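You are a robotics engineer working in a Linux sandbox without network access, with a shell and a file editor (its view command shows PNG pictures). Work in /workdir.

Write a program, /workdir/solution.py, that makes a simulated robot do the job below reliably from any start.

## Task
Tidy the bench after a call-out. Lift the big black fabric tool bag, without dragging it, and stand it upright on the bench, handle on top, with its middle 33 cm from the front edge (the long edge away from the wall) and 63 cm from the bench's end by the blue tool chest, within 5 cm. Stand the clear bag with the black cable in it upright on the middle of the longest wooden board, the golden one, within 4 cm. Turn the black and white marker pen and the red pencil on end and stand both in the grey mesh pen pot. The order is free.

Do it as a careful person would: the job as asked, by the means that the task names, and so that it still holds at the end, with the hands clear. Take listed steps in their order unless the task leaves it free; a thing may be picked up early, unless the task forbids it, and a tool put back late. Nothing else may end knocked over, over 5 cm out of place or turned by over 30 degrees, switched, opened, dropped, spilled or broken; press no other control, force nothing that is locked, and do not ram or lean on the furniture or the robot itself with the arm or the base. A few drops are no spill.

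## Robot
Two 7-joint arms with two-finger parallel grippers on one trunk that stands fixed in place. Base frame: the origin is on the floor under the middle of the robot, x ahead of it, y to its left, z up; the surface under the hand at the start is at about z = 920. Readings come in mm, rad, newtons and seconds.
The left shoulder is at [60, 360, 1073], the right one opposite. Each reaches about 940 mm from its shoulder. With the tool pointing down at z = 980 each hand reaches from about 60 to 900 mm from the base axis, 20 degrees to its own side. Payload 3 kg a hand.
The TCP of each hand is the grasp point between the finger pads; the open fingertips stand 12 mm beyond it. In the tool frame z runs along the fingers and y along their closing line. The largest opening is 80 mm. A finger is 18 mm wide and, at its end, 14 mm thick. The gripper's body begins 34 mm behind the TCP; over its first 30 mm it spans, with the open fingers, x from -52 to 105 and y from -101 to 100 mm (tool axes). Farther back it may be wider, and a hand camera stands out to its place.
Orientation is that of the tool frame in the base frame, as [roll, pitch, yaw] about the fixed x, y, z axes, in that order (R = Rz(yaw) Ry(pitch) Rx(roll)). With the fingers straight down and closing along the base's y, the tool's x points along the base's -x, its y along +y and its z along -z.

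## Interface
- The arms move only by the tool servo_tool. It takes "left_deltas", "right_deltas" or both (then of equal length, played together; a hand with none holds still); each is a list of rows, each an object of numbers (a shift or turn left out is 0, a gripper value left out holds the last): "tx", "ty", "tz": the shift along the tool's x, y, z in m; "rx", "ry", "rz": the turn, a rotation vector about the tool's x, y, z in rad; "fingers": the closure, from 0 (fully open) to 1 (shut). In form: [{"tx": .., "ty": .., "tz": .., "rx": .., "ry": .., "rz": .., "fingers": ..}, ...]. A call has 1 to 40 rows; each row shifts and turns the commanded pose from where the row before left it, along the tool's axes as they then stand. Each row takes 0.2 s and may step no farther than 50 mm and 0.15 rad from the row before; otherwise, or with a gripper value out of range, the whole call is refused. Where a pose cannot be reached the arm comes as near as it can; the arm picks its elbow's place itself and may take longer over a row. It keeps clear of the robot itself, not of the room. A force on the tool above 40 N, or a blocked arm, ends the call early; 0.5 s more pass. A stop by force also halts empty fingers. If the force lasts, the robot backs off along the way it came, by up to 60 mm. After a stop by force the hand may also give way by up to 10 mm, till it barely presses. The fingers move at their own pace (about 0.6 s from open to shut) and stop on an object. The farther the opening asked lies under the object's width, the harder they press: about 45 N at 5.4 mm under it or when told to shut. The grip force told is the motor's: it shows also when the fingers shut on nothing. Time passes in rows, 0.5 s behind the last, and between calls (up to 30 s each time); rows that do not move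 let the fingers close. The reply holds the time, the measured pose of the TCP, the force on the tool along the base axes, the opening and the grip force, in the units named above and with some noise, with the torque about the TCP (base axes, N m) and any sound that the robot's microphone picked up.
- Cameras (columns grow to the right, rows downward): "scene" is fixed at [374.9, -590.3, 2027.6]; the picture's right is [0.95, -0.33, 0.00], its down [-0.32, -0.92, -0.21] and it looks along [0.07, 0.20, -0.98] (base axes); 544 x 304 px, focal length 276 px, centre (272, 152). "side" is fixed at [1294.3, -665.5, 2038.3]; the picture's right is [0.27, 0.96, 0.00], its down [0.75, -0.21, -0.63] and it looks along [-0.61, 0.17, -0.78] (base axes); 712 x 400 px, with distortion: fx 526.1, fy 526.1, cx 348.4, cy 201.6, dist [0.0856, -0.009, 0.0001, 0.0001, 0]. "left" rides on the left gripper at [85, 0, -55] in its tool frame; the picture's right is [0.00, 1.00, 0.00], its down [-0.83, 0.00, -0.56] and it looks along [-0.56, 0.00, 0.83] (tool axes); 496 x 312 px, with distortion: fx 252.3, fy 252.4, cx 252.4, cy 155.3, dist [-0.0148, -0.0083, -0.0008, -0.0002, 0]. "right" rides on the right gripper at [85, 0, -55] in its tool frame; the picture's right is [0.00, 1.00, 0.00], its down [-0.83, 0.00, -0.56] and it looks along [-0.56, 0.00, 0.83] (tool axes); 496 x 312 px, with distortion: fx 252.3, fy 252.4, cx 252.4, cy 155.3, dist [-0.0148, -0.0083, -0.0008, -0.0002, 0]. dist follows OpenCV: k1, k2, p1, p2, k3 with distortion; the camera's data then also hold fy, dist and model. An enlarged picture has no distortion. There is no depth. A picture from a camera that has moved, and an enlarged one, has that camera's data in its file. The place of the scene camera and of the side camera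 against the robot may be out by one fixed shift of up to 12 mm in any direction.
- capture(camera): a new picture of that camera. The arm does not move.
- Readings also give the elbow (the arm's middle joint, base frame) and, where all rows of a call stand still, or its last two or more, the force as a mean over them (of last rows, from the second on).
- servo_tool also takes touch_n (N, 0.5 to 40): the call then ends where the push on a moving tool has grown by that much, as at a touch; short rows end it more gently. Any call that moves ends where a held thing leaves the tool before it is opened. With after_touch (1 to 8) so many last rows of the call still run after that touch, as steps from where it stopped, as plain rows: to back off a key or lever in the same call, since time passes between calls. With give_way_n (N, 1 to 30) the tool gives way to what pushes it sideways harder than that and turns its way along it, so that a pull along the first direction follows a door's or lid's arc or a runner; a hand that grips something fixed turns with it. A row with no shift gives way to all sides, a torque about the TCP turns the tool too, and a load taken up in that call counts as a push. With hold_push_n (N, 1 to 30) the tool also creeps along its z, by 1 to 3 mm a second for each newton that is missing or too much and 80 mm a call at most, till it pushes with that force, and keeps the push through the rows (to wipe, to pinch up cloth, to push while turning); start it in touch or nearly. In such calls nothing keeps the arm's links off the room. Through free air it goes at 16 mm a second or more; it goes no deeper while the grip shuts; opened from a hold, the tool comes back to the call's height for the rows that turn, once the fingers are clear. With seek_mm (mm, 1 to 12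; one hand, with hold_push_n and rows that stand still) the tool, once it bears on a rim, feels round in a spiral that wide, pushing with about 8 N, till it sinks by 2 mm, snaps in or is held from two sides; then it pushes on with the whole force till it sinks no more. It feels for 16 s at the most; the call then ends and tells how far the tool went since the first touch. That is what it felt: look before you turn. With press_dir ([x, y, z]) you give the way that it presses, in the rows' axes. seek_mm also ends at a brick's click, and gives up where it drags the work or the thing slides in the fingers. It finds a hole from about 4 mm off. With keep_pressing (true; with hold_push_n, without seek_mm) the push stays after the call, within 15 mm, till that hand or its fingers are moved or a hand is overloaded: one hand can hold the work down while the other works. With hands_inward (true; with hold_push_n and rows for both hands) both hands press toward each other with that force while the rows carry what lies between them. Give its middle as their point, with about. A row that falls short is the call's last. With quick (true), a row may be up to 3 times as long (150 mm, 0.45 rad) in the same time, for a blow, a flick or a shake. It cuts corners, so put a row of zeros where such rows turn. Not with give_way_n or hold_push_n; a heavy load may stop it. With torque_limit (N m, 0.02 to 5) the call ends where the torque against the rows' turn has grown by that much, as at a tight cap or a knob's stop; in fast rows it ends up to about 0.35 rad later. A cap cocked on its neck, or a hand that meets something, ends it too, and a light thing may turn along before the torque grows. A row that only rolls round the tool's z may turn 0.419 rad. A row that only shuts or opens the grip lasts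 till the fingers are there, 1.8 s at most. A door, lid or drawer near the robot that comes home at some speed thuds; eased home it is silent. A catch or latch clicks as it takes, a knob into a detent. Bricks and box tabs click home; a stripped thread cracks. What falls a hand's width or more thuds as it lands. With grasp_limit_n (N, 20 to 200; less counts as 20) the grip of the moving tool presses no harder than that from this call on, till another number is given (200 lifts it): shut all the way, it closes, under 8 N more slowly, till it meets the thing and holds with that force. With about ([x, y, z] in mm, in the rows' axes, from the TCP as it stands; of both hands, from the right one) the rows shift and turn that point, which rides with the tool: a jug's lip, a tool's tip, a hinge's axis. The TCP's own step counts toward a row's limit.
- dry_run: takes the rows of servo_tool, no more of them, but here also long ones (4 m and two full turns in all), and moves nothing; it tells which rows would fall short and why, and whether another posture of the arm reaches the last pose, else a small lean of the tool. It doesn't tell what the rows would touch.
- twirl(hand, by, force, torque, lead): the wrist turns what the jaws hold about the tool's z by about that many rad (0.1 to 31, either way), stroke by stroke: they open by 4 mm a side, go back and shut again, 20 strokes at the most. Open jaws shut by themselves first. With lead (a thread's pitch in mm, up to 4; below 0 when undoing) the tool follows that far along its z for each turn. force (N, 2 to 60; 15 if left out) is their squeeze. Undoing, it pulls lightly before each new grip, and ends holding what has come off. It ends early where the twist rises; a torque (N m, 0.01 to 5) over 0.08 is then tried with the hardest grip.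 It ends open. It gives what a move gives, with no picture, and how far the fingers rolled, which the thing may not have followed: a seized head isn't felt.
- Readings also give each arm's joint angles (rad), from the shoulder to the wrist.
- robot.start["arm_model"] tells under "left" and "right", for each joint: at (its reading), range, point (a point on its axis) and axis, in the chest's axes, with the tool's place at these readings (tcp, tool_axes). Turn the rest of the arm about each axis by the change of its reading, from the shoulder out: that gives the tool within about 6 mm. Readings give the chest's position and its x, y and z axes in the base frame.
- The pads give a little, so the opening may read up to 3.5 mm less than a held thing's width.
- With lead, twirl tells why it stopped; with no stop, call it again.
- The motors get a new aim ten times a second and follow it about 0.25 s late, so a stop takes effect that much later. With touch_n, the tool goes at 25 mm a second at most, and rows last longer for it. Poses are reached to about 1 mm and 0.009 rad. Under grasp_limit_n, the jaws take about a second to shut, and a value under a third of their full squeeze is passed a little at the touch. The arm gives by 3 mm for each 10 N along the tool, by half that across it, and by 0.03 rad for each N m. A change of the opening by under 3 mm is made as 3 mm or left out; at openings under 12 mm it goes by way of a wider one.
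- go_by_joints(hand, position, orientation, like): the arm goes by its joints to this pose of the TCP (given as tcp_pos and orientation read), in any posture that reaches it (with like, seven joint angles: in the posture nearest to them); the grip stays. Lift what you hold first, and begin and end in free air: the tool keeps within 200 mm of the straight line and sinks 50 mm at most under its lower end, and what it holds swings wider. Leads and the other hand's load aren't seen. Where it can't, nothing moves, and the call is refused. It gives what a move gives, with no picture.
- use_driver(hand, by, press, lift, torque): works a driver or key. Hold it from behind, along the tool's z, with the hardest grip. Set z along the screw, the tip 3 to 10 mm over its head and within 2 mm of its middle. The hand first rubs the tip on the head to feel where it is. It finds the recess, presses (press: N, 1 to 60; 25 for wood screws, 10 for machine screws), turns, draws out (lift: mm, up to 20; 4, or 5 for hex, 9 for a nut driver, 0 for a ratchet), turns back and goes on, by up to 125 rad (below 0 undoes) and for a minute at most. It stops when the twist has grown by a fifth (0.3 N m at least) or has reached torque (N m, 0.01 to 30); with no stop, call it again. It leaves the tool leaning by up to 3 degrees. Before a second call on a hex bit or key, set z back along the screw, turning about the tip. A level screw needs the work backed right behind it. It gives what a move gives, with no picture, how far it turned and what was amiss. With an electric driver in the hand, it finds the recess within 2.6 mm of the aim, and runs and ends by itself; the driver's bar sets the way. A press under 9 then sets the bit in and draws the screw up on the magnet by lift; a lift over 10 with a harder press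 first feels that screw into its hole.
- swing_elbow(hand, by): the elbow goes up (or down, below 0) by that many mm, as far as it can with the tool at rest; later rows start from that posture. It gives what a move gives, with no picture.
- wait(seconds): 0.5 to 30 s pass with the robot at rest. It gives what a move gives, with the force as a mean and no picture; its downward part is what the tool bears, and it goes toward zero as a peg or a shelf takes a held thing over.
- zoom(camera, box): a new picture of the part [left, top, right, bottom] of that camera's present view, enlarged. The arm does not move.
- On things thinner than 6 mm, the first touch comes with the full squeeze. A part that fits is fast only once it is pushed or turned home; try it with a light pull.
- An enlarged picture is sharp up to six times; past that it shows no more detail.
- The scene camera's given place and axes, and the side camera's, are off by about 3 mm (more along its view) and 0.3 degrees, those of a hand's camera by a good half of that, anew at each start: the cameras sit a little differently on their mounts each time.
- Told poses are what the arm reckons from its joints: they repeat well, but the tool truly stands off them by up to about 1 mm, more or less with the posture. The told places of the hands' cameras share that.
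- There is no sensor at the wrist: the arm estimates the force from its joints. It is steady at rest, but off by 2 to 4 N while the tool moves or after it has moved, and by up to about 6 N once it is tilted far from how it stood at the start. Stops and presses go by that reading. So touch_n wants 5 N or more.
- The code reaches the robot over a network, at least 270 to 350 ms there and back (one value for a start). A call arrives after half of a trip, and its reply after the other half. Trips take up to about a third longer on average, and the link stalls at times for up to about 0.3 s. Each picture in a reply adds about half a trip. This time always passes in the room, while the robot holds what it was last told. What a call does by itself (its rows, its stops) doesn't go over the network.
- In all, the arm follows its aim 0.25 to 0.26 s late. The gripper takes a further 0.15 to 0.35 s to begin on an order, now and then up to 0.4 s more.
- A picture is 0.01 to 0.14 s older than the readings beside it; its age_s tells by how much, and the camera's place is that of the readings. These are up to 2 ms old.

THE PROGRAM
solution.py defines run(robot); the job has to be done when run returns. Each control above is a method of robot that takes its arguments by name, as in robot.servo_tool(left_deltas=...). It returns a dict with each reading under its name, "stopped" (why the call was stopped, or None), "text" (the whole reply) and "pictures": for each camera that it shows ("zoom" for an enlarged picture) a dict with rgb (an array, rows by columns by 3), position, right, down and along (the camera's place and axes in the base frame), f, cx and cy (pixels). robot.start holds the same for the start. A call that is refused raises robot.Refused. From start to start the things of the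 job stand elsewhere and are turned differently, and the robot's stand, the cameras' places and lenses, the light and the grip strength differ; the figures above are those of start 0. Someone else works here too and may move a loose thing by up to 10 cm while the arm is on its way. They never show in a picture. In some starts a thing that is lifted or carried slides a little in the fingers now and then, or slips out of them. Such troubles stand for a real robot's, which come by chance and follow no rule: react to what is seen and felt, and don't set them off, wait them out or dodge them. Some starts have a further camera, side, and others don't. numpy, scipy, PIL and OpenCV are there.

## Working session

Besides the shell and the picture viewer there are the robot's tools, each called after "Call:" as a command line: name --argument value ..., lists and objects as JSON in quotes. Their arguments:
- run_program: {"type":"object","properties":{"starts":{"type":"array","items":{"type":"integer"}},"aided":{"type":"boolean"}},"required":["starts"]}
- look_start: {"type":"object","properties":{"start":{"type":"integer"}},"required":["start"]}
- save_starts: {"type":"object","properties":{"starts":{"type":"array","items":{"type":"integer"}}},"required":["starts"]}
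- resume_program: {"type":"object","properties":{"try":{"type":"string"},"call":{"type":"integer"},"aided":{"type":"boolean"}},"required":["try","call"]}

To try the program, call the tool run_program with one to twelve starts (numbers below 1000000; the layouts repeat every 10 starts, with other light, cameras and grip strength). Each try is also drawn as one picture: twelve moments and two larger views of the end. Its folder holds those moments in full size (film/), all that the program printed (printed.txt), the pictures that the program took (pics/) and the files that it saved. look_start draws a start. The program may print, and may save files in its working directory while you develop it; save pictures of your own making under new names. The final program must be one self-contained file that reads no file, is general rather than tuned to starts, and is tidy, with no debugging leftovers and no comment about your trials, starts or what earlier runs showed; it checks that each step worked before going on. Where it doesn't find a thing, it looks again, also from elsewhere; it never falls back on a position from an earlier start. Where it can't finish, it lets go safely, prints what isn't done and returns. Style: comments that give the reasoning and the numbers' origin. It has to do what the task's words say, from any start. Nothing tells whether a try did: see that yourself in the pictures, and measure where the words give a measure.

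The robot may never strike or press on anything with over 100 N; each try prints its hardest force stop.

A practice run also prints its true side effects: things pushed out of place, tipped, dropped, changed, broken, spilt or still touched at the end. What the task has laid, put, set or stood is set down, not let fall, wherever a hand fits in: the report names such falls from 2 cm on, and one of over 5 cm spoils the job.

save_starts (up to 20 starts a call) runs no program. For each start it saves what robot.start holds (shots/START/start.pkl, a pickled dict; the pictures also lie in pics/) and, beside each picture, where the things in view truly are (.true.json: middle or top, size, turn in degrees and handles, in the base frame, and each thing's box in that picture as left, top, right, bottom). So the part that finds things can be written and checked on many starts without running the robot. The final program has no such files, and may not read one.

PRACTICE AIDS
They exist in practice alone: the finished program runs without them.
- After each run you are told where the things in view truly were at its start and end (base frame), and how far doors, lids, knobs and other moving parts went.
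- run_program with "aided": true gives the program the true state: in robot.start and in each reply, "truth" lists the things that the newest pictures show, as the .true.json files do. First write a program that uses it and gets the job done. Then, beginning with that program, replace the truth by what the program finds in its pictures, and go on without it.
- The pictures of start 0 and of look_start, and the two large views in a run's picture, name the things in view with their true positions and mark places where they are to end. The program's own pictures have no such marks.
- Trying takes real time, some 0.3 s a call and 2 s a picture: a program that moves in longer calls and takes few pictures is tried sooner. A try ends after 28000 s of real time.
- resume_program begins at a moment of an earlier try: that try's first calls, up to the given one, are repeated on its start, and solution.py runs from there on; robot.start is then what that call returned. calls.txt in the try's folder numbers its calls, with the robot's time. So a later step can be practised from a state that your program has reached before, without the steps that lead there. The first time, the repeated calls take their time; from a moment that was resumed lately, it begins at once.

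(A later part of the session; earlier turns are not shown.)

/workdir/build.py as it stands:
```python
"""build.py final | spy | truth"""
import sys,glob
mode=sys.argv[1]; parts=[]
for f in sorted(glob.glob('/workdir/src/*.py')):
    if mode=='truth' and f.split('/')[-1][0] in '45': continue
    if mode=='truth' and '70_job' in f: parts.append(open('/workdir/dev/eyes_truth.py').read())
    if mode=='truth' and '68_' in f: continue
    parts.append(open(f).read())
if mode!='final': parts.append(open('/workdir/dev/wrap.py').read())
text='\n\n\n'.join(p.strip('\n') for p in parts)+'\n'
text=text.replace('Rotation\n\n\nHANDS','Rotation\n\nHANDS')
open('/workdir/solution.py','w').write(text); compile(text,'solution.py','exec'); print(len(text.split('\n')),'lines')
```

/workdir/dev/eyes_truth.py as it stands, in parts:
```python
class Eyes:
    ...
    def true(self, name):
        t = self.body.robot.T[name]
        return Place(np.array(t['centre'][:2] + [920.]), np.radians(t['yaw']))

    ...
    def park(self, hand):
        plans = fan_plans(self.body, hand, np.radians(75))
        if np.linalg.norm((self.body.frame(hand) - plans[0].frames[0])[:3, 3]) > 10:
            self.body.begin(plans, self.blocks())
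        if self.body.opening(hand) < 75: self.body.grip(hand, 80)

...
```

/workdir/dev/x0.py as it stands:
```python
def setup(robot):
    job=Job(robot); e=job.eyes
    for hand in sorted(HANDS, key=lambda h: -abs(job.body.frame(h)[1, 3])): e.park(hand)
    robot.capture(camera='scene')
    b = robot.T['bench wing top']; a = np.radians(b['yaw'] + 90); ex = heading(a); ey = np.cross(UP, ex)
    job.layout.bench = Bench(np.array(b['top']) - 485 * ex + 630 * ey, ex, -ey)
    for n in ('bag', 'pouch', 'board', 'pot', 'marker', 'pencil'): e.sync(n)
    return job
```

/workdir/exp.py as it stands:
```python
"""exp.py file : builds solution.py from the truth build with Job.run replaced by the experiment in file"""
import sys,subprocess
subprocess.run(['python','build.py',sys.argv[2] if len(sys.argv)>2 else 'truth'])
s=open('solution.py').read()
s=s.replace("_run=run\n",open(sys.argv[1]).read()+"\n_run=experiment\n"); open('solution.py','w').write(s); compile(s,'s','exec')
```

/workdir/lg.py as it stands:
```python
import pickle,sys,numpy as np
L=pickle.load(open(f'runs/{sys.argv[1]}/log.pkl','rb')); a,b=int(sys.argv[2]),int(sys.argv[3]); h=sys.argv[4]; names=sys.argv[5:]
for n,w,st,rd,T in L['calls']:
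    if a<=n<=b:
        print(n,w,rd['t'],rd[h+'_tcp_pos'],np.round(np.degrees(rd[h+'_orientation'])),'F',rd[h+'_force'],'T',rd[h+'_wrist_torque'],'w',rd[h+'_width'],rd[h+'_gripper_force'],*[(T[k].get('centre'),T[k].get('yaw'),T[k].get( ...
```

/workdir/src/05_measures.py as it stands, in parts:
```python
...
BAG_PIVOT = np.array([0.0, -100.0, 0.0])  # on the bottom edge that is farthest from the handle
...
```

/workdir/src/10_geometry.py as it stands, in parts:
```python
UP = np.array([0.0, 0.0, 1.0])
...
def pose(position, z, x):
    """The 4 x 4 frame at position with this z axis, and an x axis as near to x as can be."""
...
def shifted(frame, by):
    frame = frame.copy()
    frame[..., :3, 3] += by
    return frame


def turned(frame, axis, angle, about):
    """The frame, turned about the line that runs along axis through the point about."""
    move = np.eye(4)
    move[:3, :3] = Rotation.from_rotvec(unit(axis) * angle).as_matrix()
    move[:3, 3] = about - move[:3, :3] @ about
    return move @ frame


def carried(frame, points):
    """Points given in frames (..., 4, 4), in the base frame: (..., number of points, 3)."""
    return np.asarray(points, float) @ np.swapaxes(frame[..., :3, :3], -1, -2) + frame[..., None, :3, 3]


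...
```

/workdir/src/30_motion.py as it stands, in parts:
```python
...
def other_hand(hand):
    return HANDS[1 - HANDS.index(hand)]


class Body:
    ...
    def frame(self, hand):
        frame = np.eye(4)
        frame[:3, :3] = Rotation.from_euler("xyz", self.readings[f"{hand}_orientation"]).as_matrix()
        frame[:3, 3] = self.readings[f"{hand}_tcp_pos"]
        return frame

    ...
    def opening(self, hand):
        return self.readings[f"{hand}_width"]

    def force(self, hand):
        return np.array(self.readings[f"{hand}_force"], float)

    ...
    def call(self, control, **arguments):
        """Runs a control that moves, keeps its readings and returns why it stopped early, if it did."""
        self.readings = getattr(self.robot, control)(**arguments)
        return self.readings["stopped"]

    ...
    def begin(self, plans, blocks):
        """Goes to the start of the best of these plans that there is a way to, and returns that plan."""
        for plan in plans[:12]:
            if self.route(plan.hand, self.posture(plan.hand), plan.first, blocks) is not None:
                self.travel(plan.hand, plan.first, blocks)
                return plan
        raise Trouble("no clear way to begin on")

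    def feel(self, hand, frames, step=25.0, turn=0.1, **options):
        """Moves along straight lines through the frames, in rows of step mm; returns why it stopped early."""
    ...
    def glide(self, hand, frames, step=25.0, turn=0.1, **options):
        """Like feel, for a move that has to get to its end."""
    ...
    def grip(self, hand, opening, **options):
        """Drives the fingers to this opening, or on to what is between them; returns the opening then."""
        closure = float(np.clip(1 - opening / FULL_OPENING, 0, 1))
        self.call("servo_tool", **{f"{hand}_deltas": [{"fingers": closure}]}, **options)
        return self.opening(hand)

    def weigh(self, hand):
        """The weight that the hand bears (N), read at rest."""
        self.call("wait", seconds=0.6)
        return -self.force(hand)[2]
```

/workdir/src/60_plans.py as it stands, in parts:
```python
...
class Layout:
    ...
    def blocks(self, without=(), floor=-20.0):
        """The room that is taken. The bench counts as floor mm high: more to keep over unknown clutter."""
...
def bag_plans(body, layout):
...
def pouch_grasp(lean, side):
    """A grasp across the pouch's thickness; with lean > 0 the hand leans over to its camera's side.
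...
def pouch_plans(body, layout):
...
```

```bash
cd /workdir; cat runs/009_start0/printed.txt | sed 's/np.float64//g' | cut -c1-220
```

```text
200 0 232 58 | w 11.4 g 44.8 F [1. 3. 3.] d [0. 0. 0.] 0 tcp [0.8 0.6] | w 10.5 g 45.2 F [2. 3. 4.] d [0. 0. 0.] 0 tcp [0.8 0.6] | open [0. 0. 0.]
200 0 236 58 | w 10.9 g 45.1 F [-0.  4.  1.] d [1. 0. 0.] 0 tcp [ 1.3 -0.5] | w 10.7 g 45.1 F [-0.  4.  1.] d [1. 0. 0.] 0 tcp [ 1.1 -0.5] | open [1. 0. 0.]
200 0 240 58 | w 11.1 g 45.5 F [ 1. -2.  2.] d [0. 0. 0.] 0 tcp [0.3 0.4] | w 10.7 g 45.0 F [1. 2. 1.] d [0. 0. 1.] 0 tcp [0.5 0.3] | open [0. 0. 0.]
  ~ call 26 servo_tool: bag moved [4. 0. 2.] to [475.0, -315.0, 1041.0] yaw -93.0->-93.0 tilt 1 hand dist 120 t=55.1
200 -10 232 58 | w 11.2 g 45.1 F [ 0. -3. -5.] d [ 1.  0. -2.] 1 tcp [-2.8 -0.9] | w 10.3 g 45.2 F [ 2. -6.  0.] d [ 4.  0. -3.] 2 tcp [-2.5 -1.4] | open [ 8.  0. -1.]
  ~ call 31 servo_tool: bag moved [4. 0. 2.] to [484.0, -315.0, 1042.0] yaw -93.0->-93.0 tilt 0 hand dist 123 t=65.7
200 -10 236 58 | w 10.9 g 45.3 F [ 0. -3. -6.] d [ 3.  0. -2.] 2 tcp [-1.8 -0.7] | w 10.3 g 45.4 F [ 1. -8.  0.] d [ 4.  0. -2.] 2 tcp [-2.1 -0.9] | open [8. 0. 0.]
  ~ call 36 servo_tool: bag moved [ 4. -1.  3.] to [493.0, -316.0, 1042.0] yaw -93.0->-93.0 tilt 0 hand dist 125 t=76.3
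200 -10 240 58 | w 11.5 g 45.0 F [  1. -10.  -0.] d [ 3. -1. -3.] 2 tcp [-2.3 -1.7] | w 10.5 g 45.1 F [  0. -10.   0.] d [ 5.  0. -3.] 2 tcp [-2.4 -2. ] | open [ 9. -1.  0.]
200 18 232 58 | w 12.4 g 45.1 F [ 1. 11.  3.] d [2. 0. 1.] 1 tcp [ 2.6 -0.2] | w 13.0 g 45.1 F [ 1.  3. -0.] d [3. 0. 1.] 0 tcp [2.8 1. ] | open [3. 0. 0.]
  ~ call 45 wait: bag moved [17. -1.  6.] to [514.0, -317.0, 1049.0] yaw -93.0->-93.0 tilt 3 hand dist 111 t=96.2
  ! call 45 wait stopped: stopped (right hand): the force on the tool passed its limit at 40 N (the readings are fro
  ~ call 46 servo_tool: bag moved [ 9. -1. -7.] to [523.0, -318.0, 1042.0] yaw -93.0->-93.0 tilt 0 hand dist 113 t=98.3
200 18 236 58 | w 12.3 g 45.4 F [ 2. 11.  1.] d [1. 0. 1.] 1 tcp [2.6 0.3] | w 0.0 g 35.4 F [0. 7. 1.] d [18. -1.  7.] 3 tcp [ 1.7 -4.1] | open [27. -2.  0.]
  ! call 47 servo_tool stopped: stopped in row 2 (right hand): the force on the tool changed by as much as was asked; the 
  ~ call 48 servo_tool: bag moved [33. -3. -6.] to [558.0, -322.0, 1037.0] yaw -93.0->-93.0 tilt 8 hand dist 108 t=101.3
  ~ call 48 servo_tool: maple plaque moved [11.  2.  0.] to [751.0, -168.0, 929.0] yaw -90.0->-88.0 tilt 0 hand dist 316 t=101.3
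  ~ call 49 servo_tool: bag moved [13. -1. 11.] to [571.0, -323.0, 1048.0] yaw -93.0->-93.0 tilt 8 hand dist 103 t=103.0
  ! call 50 servo_tool stopped: stopped in row 1 (right hand): the force on the tool changed by as much as was asked; the 
  ~ call 52 servo_tool: bag moved [18. -2.  1.] to [594.0, -325.0, 1052.0] yaw -94.0->-93.0 tilt 6 hand dist 112 t=109.3
  ! call 52 servo_tool stopped: stopped in row 4 (right hand): the held thing left the tool; the commanded pose is now the
Traceback (most recent call last):
  File "solution.py", line 1041, in run
    try: _run(spy)
         ~~~~^^^^^
  File "solution.py", line 1030, in experiment
    body.glide(h,[shifted(c,-30*c[:3,2]),c],step=10)
    ~~~~~~~~~~^^^^^^^^^^^^^^^^^^^^^^^^^^^^^^^^^^^^^^
  File "solution.py", line 420, in glide
    raise Trouble(stopped)
<run_path>.Trouble: stopped in row 4 (right hand): the held thing left the tool; the commanded pose is now the measured one

END bag off 174 tilt 6 | pouch off 240 tilt 0 [920.0, 1120.0] | marker off 247 tilt 0 z [920.0, 938.0] | pencil off 351 tilt 0 z [920.0, 928.0] | calls 52 pics 5 t 109.3 real 56
```

```bash
cd /workdir
python lg.py 007_start11 167 176 left pouch | cut -c1-220; echo; python lg.py 007_start11 208 214 left pouch | cut -c1-220; echo; python lg.py 007_start3 196 205 left marker | cut -c1-220;  echo; python lg.py 007_start3 230 239 left marker | cut -c1-220; echo;  python lg.py 007_start5 232 242 left pencil | cut -c1-220;  python lg.py 007_start5 232 242 right pencil | cut -c1-220
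```

```text
167 capture left 258.1 [575.6, 69.4, 1205.4] [ 180.   12. -178.] F [-0.5, -0.3, 1.6] T [0.11, -0.01, 0.02] w 80.1 0.1 ([621.0, 71.0, 1020.0], -178.0, 0, [920.0, 1120.0]) 
168 servo_tool 259.7 [575.9, 69.5, 1205.1] [ 180.   11. -178.] F [-0.4, -0.2, 1.4] T [0.06, -0.01, 0.05] w 80.1 0.1 ([621.0, 71.0, 1020.0], -178.0, 0, [920.0, 1120.0]) 
169 servo_tool 261.1 [617.2, 70.3, 1147.5] [ 180.   15. -178.] F [-0.8, 0.5, 2.0] T [0.0, -0.13, -0.03] w 80.1 0.1 ([621.0, 71.0, 1020.0], -178.0, 0, [920.0, 1120.0]) 
170 capture left 261.1 [617.2, 70.3, 1147.5] [ 180.   15. -178.] F [-0.8, 0.5, 2.0] T [0.0, -0.13, -0.03] w 80.1 0.1 ([621.0, 71.0, 1020.0], -178.0, 0, [920.0, 1120.0]) 
171 servo_tool 264.2 [626.4, 72.1, 1112.7] [ 180.   15. -178.] F [-1.3, 1.3, 1.0] T [-0.01, -0.07, 0.03] w 80.1 0.1 ([621.0, 71.0, 1020.0], -178.0, 0, [920.0, 1120.0]) 
172 servo_tool 266.1 [626.3, 72.0, 1112.8] [ 180.   15. -178.] F [-1.0, 0.4, 1.0] T [-0.05, -0.09, 0.05] w 64.8 39.9 ([621.0, 72.0, 1020.0], -178.0, 0, [920.0, 1120.0]) 
173 capture left 266.1 [626.3, 72.0, 1112.8] [ 180.   15. -178.] F [-1.0, 0.4, 1.0] T [-0.05, -0.09, 0.05] w 64.8 39.9 ([621.0, 72.0, 1020.0], -178.0, 0, [920.0, 1120.0]) 
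174 servo_tool 269.1 [626.7, 71.1, 1143.3] [-180.   15. -178.] F [-0.6, 0.2, 0.3] T [0.01, -0.11, 0.04] w 0.0 29.4 ([621.0, 72.0, 1020.0], -178.0, 0, [920.0, 1120.0]) STOP
175 capture left 269.1 [626.7, 71.1, 1143.3] [-180.   15. -178.] F [-0.6, 0.2, 0.3] T [0.01, -0.11, 0.04] w 0.0 29.4 ([621.0, 72.0, 1020.0], -178.0, 0, [920.0, 1120.0]) 
176 capture right 269.1 [626.7, 71.1, 1143.3] [-180.   15. -178.] F [-0.6, 0.2, 0.3] T [0.01, -0.11, 0.04] w 0.0 29.4 ([621.0, 72.0, 1020.0], -178.0, 0, [920.0, 1120.0]) 

208 servo_tool 318.1 [617.5, 72.3, 1148.0] [-180.   15. -178.] F [-1.1, 0.6, 2.1] T [-0.03, -0.18, 0.12] w 79.4 0.0 ([621.0, 72.0, 1020.0], -178.0, 0, [920.0, 1120.0]) 
209 capture left 318.1 [617.5, 72.3, 1148.0] [-180.   15. -178.] F [-1.1, 0.6, 2.1] T [-0.03, -0.18, 0.12] w 79.4 0.0 ([621.0, 72.0, 1020.0], -178.0, 0, [920.0, 1120.0]) 
210 servo_tool 321.4 [627.0, 72.4, 1112.5] [ 180.   15. -178.] F [-0.5, 0.6, 0.9] T [0.01, -0.12, 0.04] w 79.4 0.1 ([621.0, 72.0, 1020.0], -178.0, 0, [920.0, 1120.0]) 
211 servo_tool 323.5 [626.9, 72.0, 1112.9] [ 180.   15. -178.] F [-0.4, 0.1, 1.0] T [0.02, -0.14, 0.01] w 65.1 39.5 ([621.0, 72.0, 1020.0], -178.0, 0, [920.0, 1120.0]) 
212 capture left 323.5 [626.9, 72.0, 1112.9] [ 180.   15. -178.] F [-0.4, 0.1, 1.0] T [0.02, -0.14, 0.01] w 65.1 39.5 ([621.0, 72.0, 1020.0], -178.0, 0, [920.0, 1120.0]) 
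213 servo_tool 326.3 [626.3, 72.6, 1143.4] [-180.   15. -178.] F [0.0, 1.0, 1.6] T [-0.07, -0.1, -0.04] w 0.0 30.1 ([627.0, 73.0, 1020.0], -178.0, 0, [920.0, 1120.0]) STOP
214 capture left 326.3 [626.3, 72.6, 1143.4] [-180.   15. -178.] F [0.0, 1.0, 1.6] T [-0.07, -0.1, -0.04] w 0.0 30.1 ([627.0, 73.0, 1020.0], -178.0, 0, [920.0, 1120.0]) 

196 capture left 322.1 [855.2, 370.4, 1213.2] [-180.   25.  179.] F [-0.3, -0.6, -0.7] T [0.35, -0.11, -0.02] w 79.9 0.0 ([379.0, 126.0, 929.0], -143.0, 0, [920.0, 938.0]) 
197 go_by_joints 325.6 [625.8, 135.5, 1168.4] [167.  -0. 113.] F [-0.5, 0.0, 0.0] T [0.15, 0.01, 0.25] w 79.9 0.0 ([379.0, 126.0, 929.0], -143.0, 0, [920.0, 938.0]) 
198 go_by_joints 328.0 [341.7, 97.3, 1085.7] [-180.  -35.   37.] F [-0.2, -0.3, -0.3] T [0.05, 0.03, 0.25] w 79.9 0.1 ([379.0, 126.0, 929.0], -143.0, 0, [920.0, 938.0]) 
199 capture left 328.0 [341.7, 97.3, 1085.7] [-180.  -35.   37.] F [-0.2, -0.3, -0.3] T [0.05, 0.03, 0.25] w 79.9 0.1 ([379.0, 126.0, 929.0], -143.0, 0, [920.0, 938.0]) 
200 servo_tool 329.9 [342.2, 97.4, 1085.7] [-180.  -35.   37.] F [-0.3, 0.3, 0.1] T [-0.03, 0.02, 0.21] w 44.0 0.0 ([379.0, 126.0, 929.0], -143.0, 0, [920.0, 938.0]) 
201 servo_tool 331.9 [341.9, 98.0, 971.5] [180. -35.  37.] F [0.3, 0.5, 0.8] T [0.0, 0.09, 0.37] w 44.0 0.0 ([399.0, 62.0, 930.0], -145.0, 64, [917.0, 943.0]) 
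202 capture left 331.9 [341.9, 98.0, 971.5] [180. -35.  37.] F [0.3, 0.5, 0.8] T [0.0, 0.09, 0.37] w 44.0 0.0 ([400.0, 61.0, 930.0], -145.0, 72, [917.0, 943.0]) 
203 servo_tool 336.3 [341.4, 97.9, 935.4] [180. -35.  37.] F [0.1, 0.2, 0.2] T [0.17, -0.06, 0.33] w 44.0 0.0 ([400.0, 61.0, 930.0], -145.0, 72, [917.0, 943.0]) 
204 servo_tool 338.0 [341.4, 97.8, 935.5] [180. -35.  37.] F [0.3, 0.5, -0.5] T [0.11, 0.03, 0.36] w 0.0 19.9 ([400.0, 61.0, 930.0], -145.0, 72, [917.0, 943.0]) 
205 capture left 338.0 [341.4, 97.8, 935.5] [180. -35.  37.] F [0.3, 0.5, -0.5] T [0.11, 0.03, 0.36] w 0.0 19.9 ([400.0, 61.0, 930.0], -145.0, 72, [917.0, 943.0]) 

230 go_by_joints 373.8 [362.0, 34.1, 1086.2] [-180.  -35.   35.] F [0.4, 0.6, 1.8] T [0.04, 0.23, 0.3] w 79.9 0.0 ([400.0, 61.0, 930.0], -145.0, 72, [917.0, 943.0]) 
231 capture left 373.8 [362.0, 34.1, 1086.2] [-180.  -35.   35.] F [0.4, 0.6, 1.8] T [0.04, 0.23, 0.3] w 79.9 0.0 ([400.0, 61.0, 930.0], -145.0, 72, [917.0, 943.0]) 
232 servo_tool 375.7 [362.4, 34.2, 1086.2] [180. -35.  35.] F [0.0, 0.7, 1.6] T [0.04, 0.16, 0.22] w 44.0 0.0 ([400.0, 61.0, 930.0], -145.0, 72, [917.0, 943.0]) 
233 servo_tool 377.8 [361.5, 33.8, 970.5] [180. -35.  35.] F [-2.2, -0.5, 0.8] T [0.17, -0.02, 0.36] w 44.0 0.1 ([400.0, 61.0, 930.0], -145.0, 72, [917.0, 943.0]) 
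234 capture left 377.8 [361.5, 33.8, 970.5] [180. -35.  35.] F [-2.2, -0.5, 0.8] T [0.17, -0.02, 0.36] w 44.0 0.1 ([400.0, 61.0, 930.0], -145.0, 72, [917.0, 943.0]) 
235 servo_tool 381.9 [362.1, 33.8, 936.9] [180. -35.  35.] F [-0.4, 0.2, 0.6] T [-0.02, -0.04, 0.39] w 44.0 0.0 ([400.0, 61.0, 930.0], -145.0, 72, [917.0, 943.0]) 
236 servo_tool 383.3 [362.1, 33.7, 937.0] [180. -35.  35.] F [-0.6, 0.4, 0.2] T [-0.02, -0.06, 0.37] w 16.9 29.9 ([400.0, 61.0, 930.0], -146.0, 72, [917.0, 943.0]) 
237 servo_tool 385.2 [361.2, 34.0, 1027.9] [180. -35.  35.] F [-1.2, 0.1, -0.8] T [0.11, -0.01, 0.0] w 0.0 23.1 ([392.0, 55.0, 930.0], -145.0, 72, [917.0, 943.0]) STOP
238 capture left 385.2 [361.2, 34.0, 1027.9] [180. -35.  35.] F [-1.2, 0.1, -0.8] T [0.11, -0.01, 0.0] w 0.0 23.1 ([392.0, 55.0, 930.0], -145.0, 72, [917.0, 943.0]) 
239 capture right 385.2 [361.2, 34.0, 1027.9] [180. -35.  35.] F [-1.2, 0.1, -0.8] T [0.11, -0.01, 0.0] w 0.0 23.1 ([392.0, 55.0, 930.0], -145.0, 72, [917.0, 943.0]) 

232 capture right 410.3 [164.1, 744.2, 1381.1] [-180.  -10. -105.] F [-1.7, -1.1, -0.6] T [0.07, -0.22, 0.14] w 80.1 0.1 ([371.0, 242.0, 924.0], 179.0, 0, [920.0, 928.0]) 
233 servo_tool 412.3 [164.2, 744.1, 1381.2] [-180.  -10. -105.] F [-1.8, -1.1, -0.7] T [0.06, -0.21, 0.14] w 80.1 0.1 ([371.0, 242.0, 924.0], 179.0, 0, [920.0, 928.0]) 
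234 servo_tool 414.4 [164.0, 744.0, 1381.2] [-180.  -10. -105.] F [-1.6, -0.9, -0.5] T [0.01, -0.23, 0.13] w 80.1 0.0 ([371.0, 242.0, 924.0], 179.0, 0, [920.0, 928.0]) 
235 capture right 414.4 [164.0, 744.0, 1381.2] [-180.  -10. -105.] F [-1.6, -0.9, -0.5] T [0.01, -0.23, 0.13] w 80.1 0.0 ([371.0, 242.0, 924.0], 179.0, 0, [920.0, 928.0]) 
236 servo_tool 419.0 [164.2, 744.1, 1381.1] [-180.  -10. -105.] F [-1.6, -0.9, -0.6] T [0.0, -0.24, 0.14] w 80.1 0.1 ([371.0, 242.0, 924.0], 179.0, 0, [920.0, 928.0]) 
237 servo_tool 420.7 [164.2, 744.1, 1381.1] [-180.  -10. -105.] F [-1.5, -0.9, -0.7] T [0.0, -0.23, 0.13] w 80.1 0.1 ([371.0, 242.0, 924.0], 179.0, 0, [920.0, 928.0]) 
238 capture left 420.7 [164.2, 744.1, 1381.1] [-180.  -10. -105.] F [-1.5, -0.9, -0.7] T [0.0, -0.23, 0.13] w 80.1 0.1 ([371.0, 242.0, 924.0], 179.0, 0, [920.0, 928.0]) 
239 capture right 420.7 [164.2, 744.1, 1381.1] [-180.  -10. -105.] F [-1.5, -0.9, -0.7] T [0.0, -0.23, 0.13] w 80.1 0.1 ([371.0, 242.0, 924.0], 179.0, 0, [920.0, 928.0]) 
240 servo_tool 423.8 [164.2, 744.1, 1381.1] [-180.  -10. -105.] F [-1.6, -0.9, -0.7] T [0.0, -0.24, 0.14] w 80.1 0.1 ([371.0, 242.0, 924.0], 179.0, 0, [920.0, 928.0]) 
241 servo_tool 425.5 [164.3, 744.2, 1381.1] [-180.  -10. -105.] F [-1.5, -1.2, -0.8] T [0.0, -0.25, 0.15] w 80.1 0.1 ([371.0, 242.0, 924.0], 179.0, 0, [920.0, 928.0]) 
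242 go_by_joints 427.0 [164.1, 744.0, 1381.2] [-180.  -10. -105.] F [-1.8, -1.3, -0.6] T [-0.02, -0.27, 0.15] w 80.1 0.1 ([371.0, 242.0, 924.0], 179.0, 0, [920.0, 928.0]) 
232 capture right 410.3 [313.7, 243.0, 1085.2] [-180.  -35.   -1.] F [-0.4, 0.5, 0.5] T [-0.07, -0.08, 0.03] w 44.1 0.0 ([371.0, 242.0, 924.0], 179.0, 0, [920.0, 928.0]) 
233 servo_tool 412.3 [313.7, 243.2, 1085.6] [-180.  -35.   -1.] F [-0.1, 0.3, 1.3] T [-0.08, -0.02, 0.04] w 33.9 0.1 ([371.0, 242.0, 924.0], 179.0, 0, [920.0, 928.0]) 
234 servo_tool 414.4 [311.9, 242.1, 971.2] [180. -35.  -1.] F [0.4, -1.2, 0.6] T [0.15, -0.01, 0.04] w 33.9 0.2 ([371.0, 242.0, 924.0], 179.0, 0, [920.0, 928.0]) 
235 capture right 414.4 [311.9, 242.1, 971.2] [180. -35.  -1.] F [0.4, -1.2, 0.6] T [0.15, -0.01, 0.04] w 33.9 0.2 ([371.0, 242.0, 924.0], 179.0, 0, [920.0, 928.0]) 
236 servo_tool 419.0 [312.0, 242.1, 969.1] [180. -35.  -1.] F [0.6, -0.3, 1.3] T [-0.01, 0.05, 0.08] w 33.9 0.1 ([371.0, 242.0, 924.0], 179.0, 0, [920.0, 928.0]) 
237 servo_tool 420.7 [312.0, 242.1, 969.1] [180. -35.  -1.] F [0.5, -0.3, 1.3] T [-0.01, 0.04, 0.09] w 0.0 21.3 ([371.0, 242.0, 924.0], 179.0, 0, [920.0, 928.0]) 
238 capture left 420.7 [312.0, 242.1, 969.1] [180. -35.  -1.] F [0.5, -0.3, 1.3] T [-0.01, 0.04, 0.09] w 0.0 21.3 ([371.0, 242.0, 924.0], 179.0, 0, [920.0, 928.0]) 
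239 capture right 420.7 [312.0, 242.1, 969.1] [180. -35.  -1.] F [0.5, -0.3, 1.3] T [-0.01, 0.04, 0.09] w 0.0 21.3 ([371.0, 242.0, 924.0], 179.0, 0, [920.0, 928.0]) 
240 servo_tool 423.8 [312.0, 242.1, 969.1] [180. -35.  -1.] F [0.6, -0.4, 1.4] T [0.0, 0.06, 0.09] w 79.5 0.0 ([371.0, 242.0, 924.0], 179.0, 0, [920.0, 928.0]) 
241 servo_tool 425.5 [311.9, 242.1, 1068.6] [180. -35.  -1.] F [0.2, -0.2, 0.4] T [0.07, -0.03, 0.04] w 79.5 0.1 ([371.0, 242.0, 924.0], 179.0, 0, [920.0, 928.0]) 
242 go_by_joints 427.0 [312.6, 241.4, 1148.5] [180. -35.  -1.] F [-1.4, -0.1, 1.2] T [-0.05, -0.1, 0.05] w 79.5 0.1 ([371.0, 242.0, 924.0], 179.0, 0, [920.0, 928.0]) 
```

```bash
cd /workdir; cat dev/x0.py > dev/x3.py; cat >> dev/x3.py <<'EOF'
def experiment(robot):
    job=setup(robot); body=job.body; L=job.layout
    plan=body.begin(bag_plans(body,L),L.blocks(floor=150)); h=plan.hand; side=np.sign(plan.detail[1][0,0])
    def st(tag):
        B=P0.frame; T=robot.T['bag']; 
        print(f"  {tag} w {body.opening(h)} F {(B[:3,:3].T@body.force(h)).round(0)} tcp {(np.linalg.inv(B)@body.frame(h))[1:3,3].round(1)} bag {(B[:3,:3].T@(np.array(T['centre'])-B[:3,3])).round(0)} {T['tilt']}")
    body.grip(h,40)
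    for along,borne in ((0,15),(1,15),(0,11),(1,18)):
        P0=job.eyes.true('bag'); out=P0.frame[:3,1]
        grasp=pose([0,58.5,235],-UP,np.array([side,0,0.])); c=P0.frame@grasp
        print('cycle',along,borne)
        body.glide(h,[shifted(c,-30*c[:3,2]),c],step=10)
        body.grip(h,0,grasp_limit_n=200); st('grip')
        fr=[]
        for th in np.radians([6,12,18]):
            b=turned(np.eye(4),[1,0,0],th,np.array([0,0,122.])); b=shifted(b,-carried(b,[BAG_PIVOT])[0,2]*UP)
            t=P0.frame@b@grasp
            if not along: t[:3,:3]=c[:3,:3]
            fr.append(t)
        body.glide(h,fr+[shifted(fr[-1],28*UP)],step=4,turn=0.03); st('lifted')
        body.weigh(h); st('waited')
        s=body.feel(h,[shifted(fr[-1],-15*UP)],step=1.0,touch_n=5); st('touch %s'%bool(s))
        body.weigh(h); st('waited')
        r=np.array([0,158.5,235.]); top=body.frame(h)
        ths=np.radians(np.arange(18,-1,-2.))
        for a,b in zip(ths,ths[1:]):
            d=P0.frame[:3,:3]@(Rotation.from_rotvec([b,0,0]).apply(r)-Rotation.from_rotvec([a,0,0]).apply(r))
            d=d-UP*np.clip(0.2*(-body.force(h)[2]-borne),-3,3)
            f=body.frame(h)
            if along: f=turned(f,P0.frame[:3,0],b-a,f[:3,3])
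            if body.feel(h,[shifted(f,d)],step=4): break
            st('roll %d'%np.degrees(b))
        for k in range(5):
            w=-body.force(h)[2]
            if w<3: break
            body.feel(h,[shifted(body.frame(h),-0.2*w*UP)],step=2); st('unload')
        body.grip(h,40); st('open')
        s=body.feel(h,[shifted(body.frame(h),30*UP)],step=5,touch_n=8); st('away %s'%bool(s))
        if s: return
    body.glide(h,[shifted(body.frame(h),60*UP)])
    L.places['bag']=job.eyes.true('bag')
    P=pouch_plans(body,L); job.eyes.park(other_hand(P[0].hand)); plan=body.begin([p for p in P if p.hand==P[0].hand],L.blocks(floor=120)); h=plan.hand; side=np.sign(plan.detail[1][0,0])
    for lean,dz,lim in ((15,0,200),(15,0,20),(0,0,200),(0,0,20),(15,-10,200),(0,-10,200),(30,0,200),(15,8,200),(15,0,200)):
        if robot.T['pouch']['tilt']>20: break
        P0=job.eyes.true('pouch'); c=shifted(P0.frame@pouch_grasp(np.radians(lean),side),dz*UP)
        body.grip(h,80); body.glide(h,[shifted(c,-45*c[:3,2]),c],step=10)
        w=body.grip(h,0,grasp_limit_n=lim); o=[lean,dz,lim,w,body.readings[h+'_gripper_force']]
        for z in (4,10,20,30):
            s=body.feel(h,[shifted(c,z*UP)],step=5); o.append((z,body.opening(h),robot.T['pouch']['foot_top_z'][0],robot.T['pouch']['tilt']))
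            if s: break
        else:
            body.call('wait',seconds=4); o.append(('wait',body.opening(h),robot.T['pouch']['foot_top_z'][0],robot.T['pouch']['tilt']))
            body.feel(h,[shifted(c,-3*UP)],step=2,touch_n=5)
        print(*o); body.grip(h,80); body.glide(h,[shifted(c,-45*c[:3,2])],step=10)
EOF
python exp.py dev/x3.py
```

```text
1019 lines
```

Call:
run_program --starts '[11]' --aided true

```text
start 11: the program ran to its end; ended at 55 s after 27 calls; force stops 0; side effects: tool bag is still touched; picture: runs/010_start11/film.png
truly, at the start (base frame, mm): packed tool bag middle [497.0, 347.0, 1042.0], turned -93.0 degrees; bench wing top top [720.0, 480.0, 920.0], turned -90.0 degrees; bagged cable middle [621.0, 71.0, 1020.0], turned -178.0 degrees; oak sign board middle [790.0, 170.0, 929.0], turned -90.0 degrees; marker pen middle [405.0, -65.0, 929.0], turned -10.0 degrees; pen pot middle [443.0, 98.0, 969.0], turned -4.0 degrees; pencil middle [301.0, 418.0, 924.0], turned 72.0 degrees; sponge middle [575.0, 715.0, 936.0]; bench brush middle [685.0, 740.0, 959.0], turned -88.0 degrees; spare collet middle [710.0, -80.0, 929.0], turned -90.0 degrees; maple plaque middle [790.0, 480.0, 929.0], turned -90.0 degrees
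truly, at the end (base frame, mm): packed tool bag middle [554.0, 344.0, 1042.0], turned -92.0 degrees; bench wing top top [720.0, 480.0, 920.0], turned -90.0 degrees; bagged cable middle [621.0, 71.0, 1020.0], turned -178.0 degrees; oak sign board middle [790.0, 170.0, 929.0], turned -90.0 degrees; marker pen middle [405.0, -65.0, 929.0], turned -10.0 degrees; pen pot middle [443.0, 98.0, 969.0], turned -4.0 degrees; pencil middle [301.0, 418.0, 924.0], turned 72.0 degrees; maple plaque middle [790.0, 480.0, 929.0], turned -90.0 degrees; bench brush middle [685.0, 740.0, 959.0], turned -88.0 degrees; sponge middle [575.0, 715.0, 936.0]
cycle 0 15
  grip w 11.9 F [-0. -3.  1.] tcp [ 58.2 235. ] bag [  0.   0. 122.] 0
  lifted w 10.8 F [  0.  -1. -25.] tcp [ 21.2 299.9] bag [ -0.   2. 173.] 19
  waited w 10.8 F [  0.  -1. -25.] tcp [ 21.3 299.9] bag [ -0.   2. 173.] 19
  ! call 11 servo_tool stopped: stopped in row 28 (left hand): the force on the tool changed by as much as was asked; the 
  touch True w 10.8 F [  0.  -1. -23.] tcp [ 21.7 275.4] bag [ -0.   3. 148.] 19
  waited w 10.8 F [  0.  -1. -23.] tcp [ 21.7 275.6] bag [ -0.   3. 148.] 19
  roll 16 w 10.8 F [  3.  -1. -15.] tcp [ 30.6 273.4] bag [  1.   8. 147.] 17
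  roll 14 w 10.5 F [  1.   0. -14.] tcp [ 40.2 270.9] bag [  0.  13. 145.] 15
  roll 12 w 10.5 F [  1.   0. -13.] tcp [ 49.6 267.8] bag [  0.  19. 142.] 13
  roll 10 w 10.5 F [  0.  -0. -11.] tcp [ 58.2 264.8] bag [ -0.  24. 140.] 12
  roll 8 w 10.5 F [ -0.  -1. -12.] tcp [ 67.6 261.6] bag [  0.  29. 138.] 10
  roll 6 w 10.5 F [-1.  1. -8.] tcp [ 76.  258.1] bag [  0.  34. 136.] 8
  roll 4 w 10.5 F [ -0.  -0. -11.] tcp [ 84.6 254.5] bag [ -0.  39. 133.] 6
  roll 2 w 10.5 F [ -0.  -0. -12.] tcp [ 93.3 250.5] bag [ -0.  44. 130.] 5
  roll 0 w 10.5 F [ 0.  1. -9.] tcp [101.8 246.1] bag [  0.  48. 127.] 3
  unload w 10.5 F [ 1.  1. -6.] tcp [102.2 245.8] bag [  0.  49. 127.] 3
  unload w 10.5 F [ 0.  3. -4.] tcp [102.3 245.7] bag [  0.  49. 127.] 3
  unload w 10.5 F [ 0.  3. -4.] tcp [102.3 245.7] bag [  0.  49. 127.] 3
  unload w 10.5 F [ 1.  3. -2.] tcp [102.9 245.5] bag [  0.  49. 127.] 3
  ~ call 26 servo_tool: bag moved [ 8.  0. -5.] to [554.0, 344.0, 1042.0] yaw -92.0->-92.0 tilt 0 hand dist 133 t=53.1
  open w 39.5 F [-1.  1.  2.] tcp [102.1 247.6] bag [  0.  57. 122.] 0
  ! call 27 servo_tool stopped: stopped in row 4 (left hand): the force on the tool changed by as much as was asked; the c
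  away True w 40.2 F [-1.  3.  2.] tcp [102.8 246.7] bag [  0.  57. 122.] 0
END bag off 136 tilt 0 | pouch off 196 tilt 0 [920.0, 1120.0] | marker off 167 tilt 0 z [920.0, 938.0] | pencil off 350 tilt 0 z [920.0, 928.0] | calls 27 pics 5 t 54.6 real 64
```

```bash
cd /workdir; cat runs/010_start11/printed.txt | sed 's/np.float64//g' | grep -v "changed by as much" | cut -c1-220
```

```text
cycle 0 15
  grip w 11.9 F [-0. -3.  1.] tcp [ 58.2 235. ] bag [  0.   0. 122.] 0
  lifted w 10.8 F [  0.  -1. -25.] tcp [ 21.2 299.9] bag [ -0.   2. 173.] 19
  waited w 10.8 F [  0.  -1. -25.] tcp [ 21.3 299.9] bag [ -0.   2. 173.] 19
  touch True w 10.8 F [  0.  -1. -23.] tcp [ 21.7 275.4] bag [ -0.   3. 148.] 19
  waited w 10.8 F [  0.  -1. -23.] tcp [ 21.7 275.6] bag [ -0.   3. 148.] 19
  roll 16 w 10.8 F [  3.  -1. -15.] tcp [ 30.6 273.4] bag [  1.   8. 147.] 17
  roll 14 w 10.5 F [  1.   0. -14.] tcp [ 40.2 270.9] bag [  0.  13. 145.] 15
  roll 12 w 10.5 F [  1.   0. -13.] tcp [ 49.6 267.8] bag [  0.  19. 142.] 13
  roll 10 w 10.5 F [  0.  -0. -11.] tcp [ 58.2 264.8] bag [ -0.  24. 140.] 12
  roll 8 w 10.5 F [ -0.  -1. -12.] tcp [ 67.6 261.6] bag [  0.  29. 138.] 10
  roll 6 w 10.5 F [-1.  1. -8.] tcp [ 76.  258.1] bag [  0.  34. 136.] 8
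  roll 4 w 10.5 F [ -0.  -0. -11.] tcp [ 84.6 254.5] bag [ -0.  39. 133.] 6
  roll 2 w 10.5 F [ -0.  -0. -12.] tcp [ 93.3 250.5] bag [ -0.  44. 130.] 5
  roll 0 w 10.5 F [ 0.  1. -9.] tcp [101.8 246.1] bag [  0.  48. 127.] 3
  unload w 10.5 F [ 1.  1. -6.] tcp [102.2 245.8] bag [  0.  49. 127.] 3
  unload w 10.5 F [ 0.  3. -4.] tcp [102.3 245.7] bag [  0.  49. 127.] 3
  unload w 10.5 F [ 0.  3. -4.] tcp [102.3 245.7] bag [  0.  49. 127.] 3
  unload w 10.5 F [ 1.  3. -2.] tcp [102.9 245.5] bag [  0.  49. 127.] 3
  ~ call 26 servo_tool: bag moved [ 8.  0. -5.] to [554.0, 344.0, 1042.0] yaw -92.0->-92.0 tilt 0 hand dist 133 t=53.1
  open w 39.5 F [-1.  1.  2.] tcp [102.1 247.6] bag [  0.  57. 122.] 0
  away True w 40.2 F [-1.  3.  2.] tcp [102.8 246.7] bag [  0.  57. 122.] 0
END bag off 136 tilt 0 | pouch off 196 tilt 0 [920.0, 1120.0] | marker off 167 tilt 0 z [920.0, 938.0] | pencil off 350 tilt 0 z [920.0, 928.0] | calls 27 pics 5 t 54.6 real 64
```

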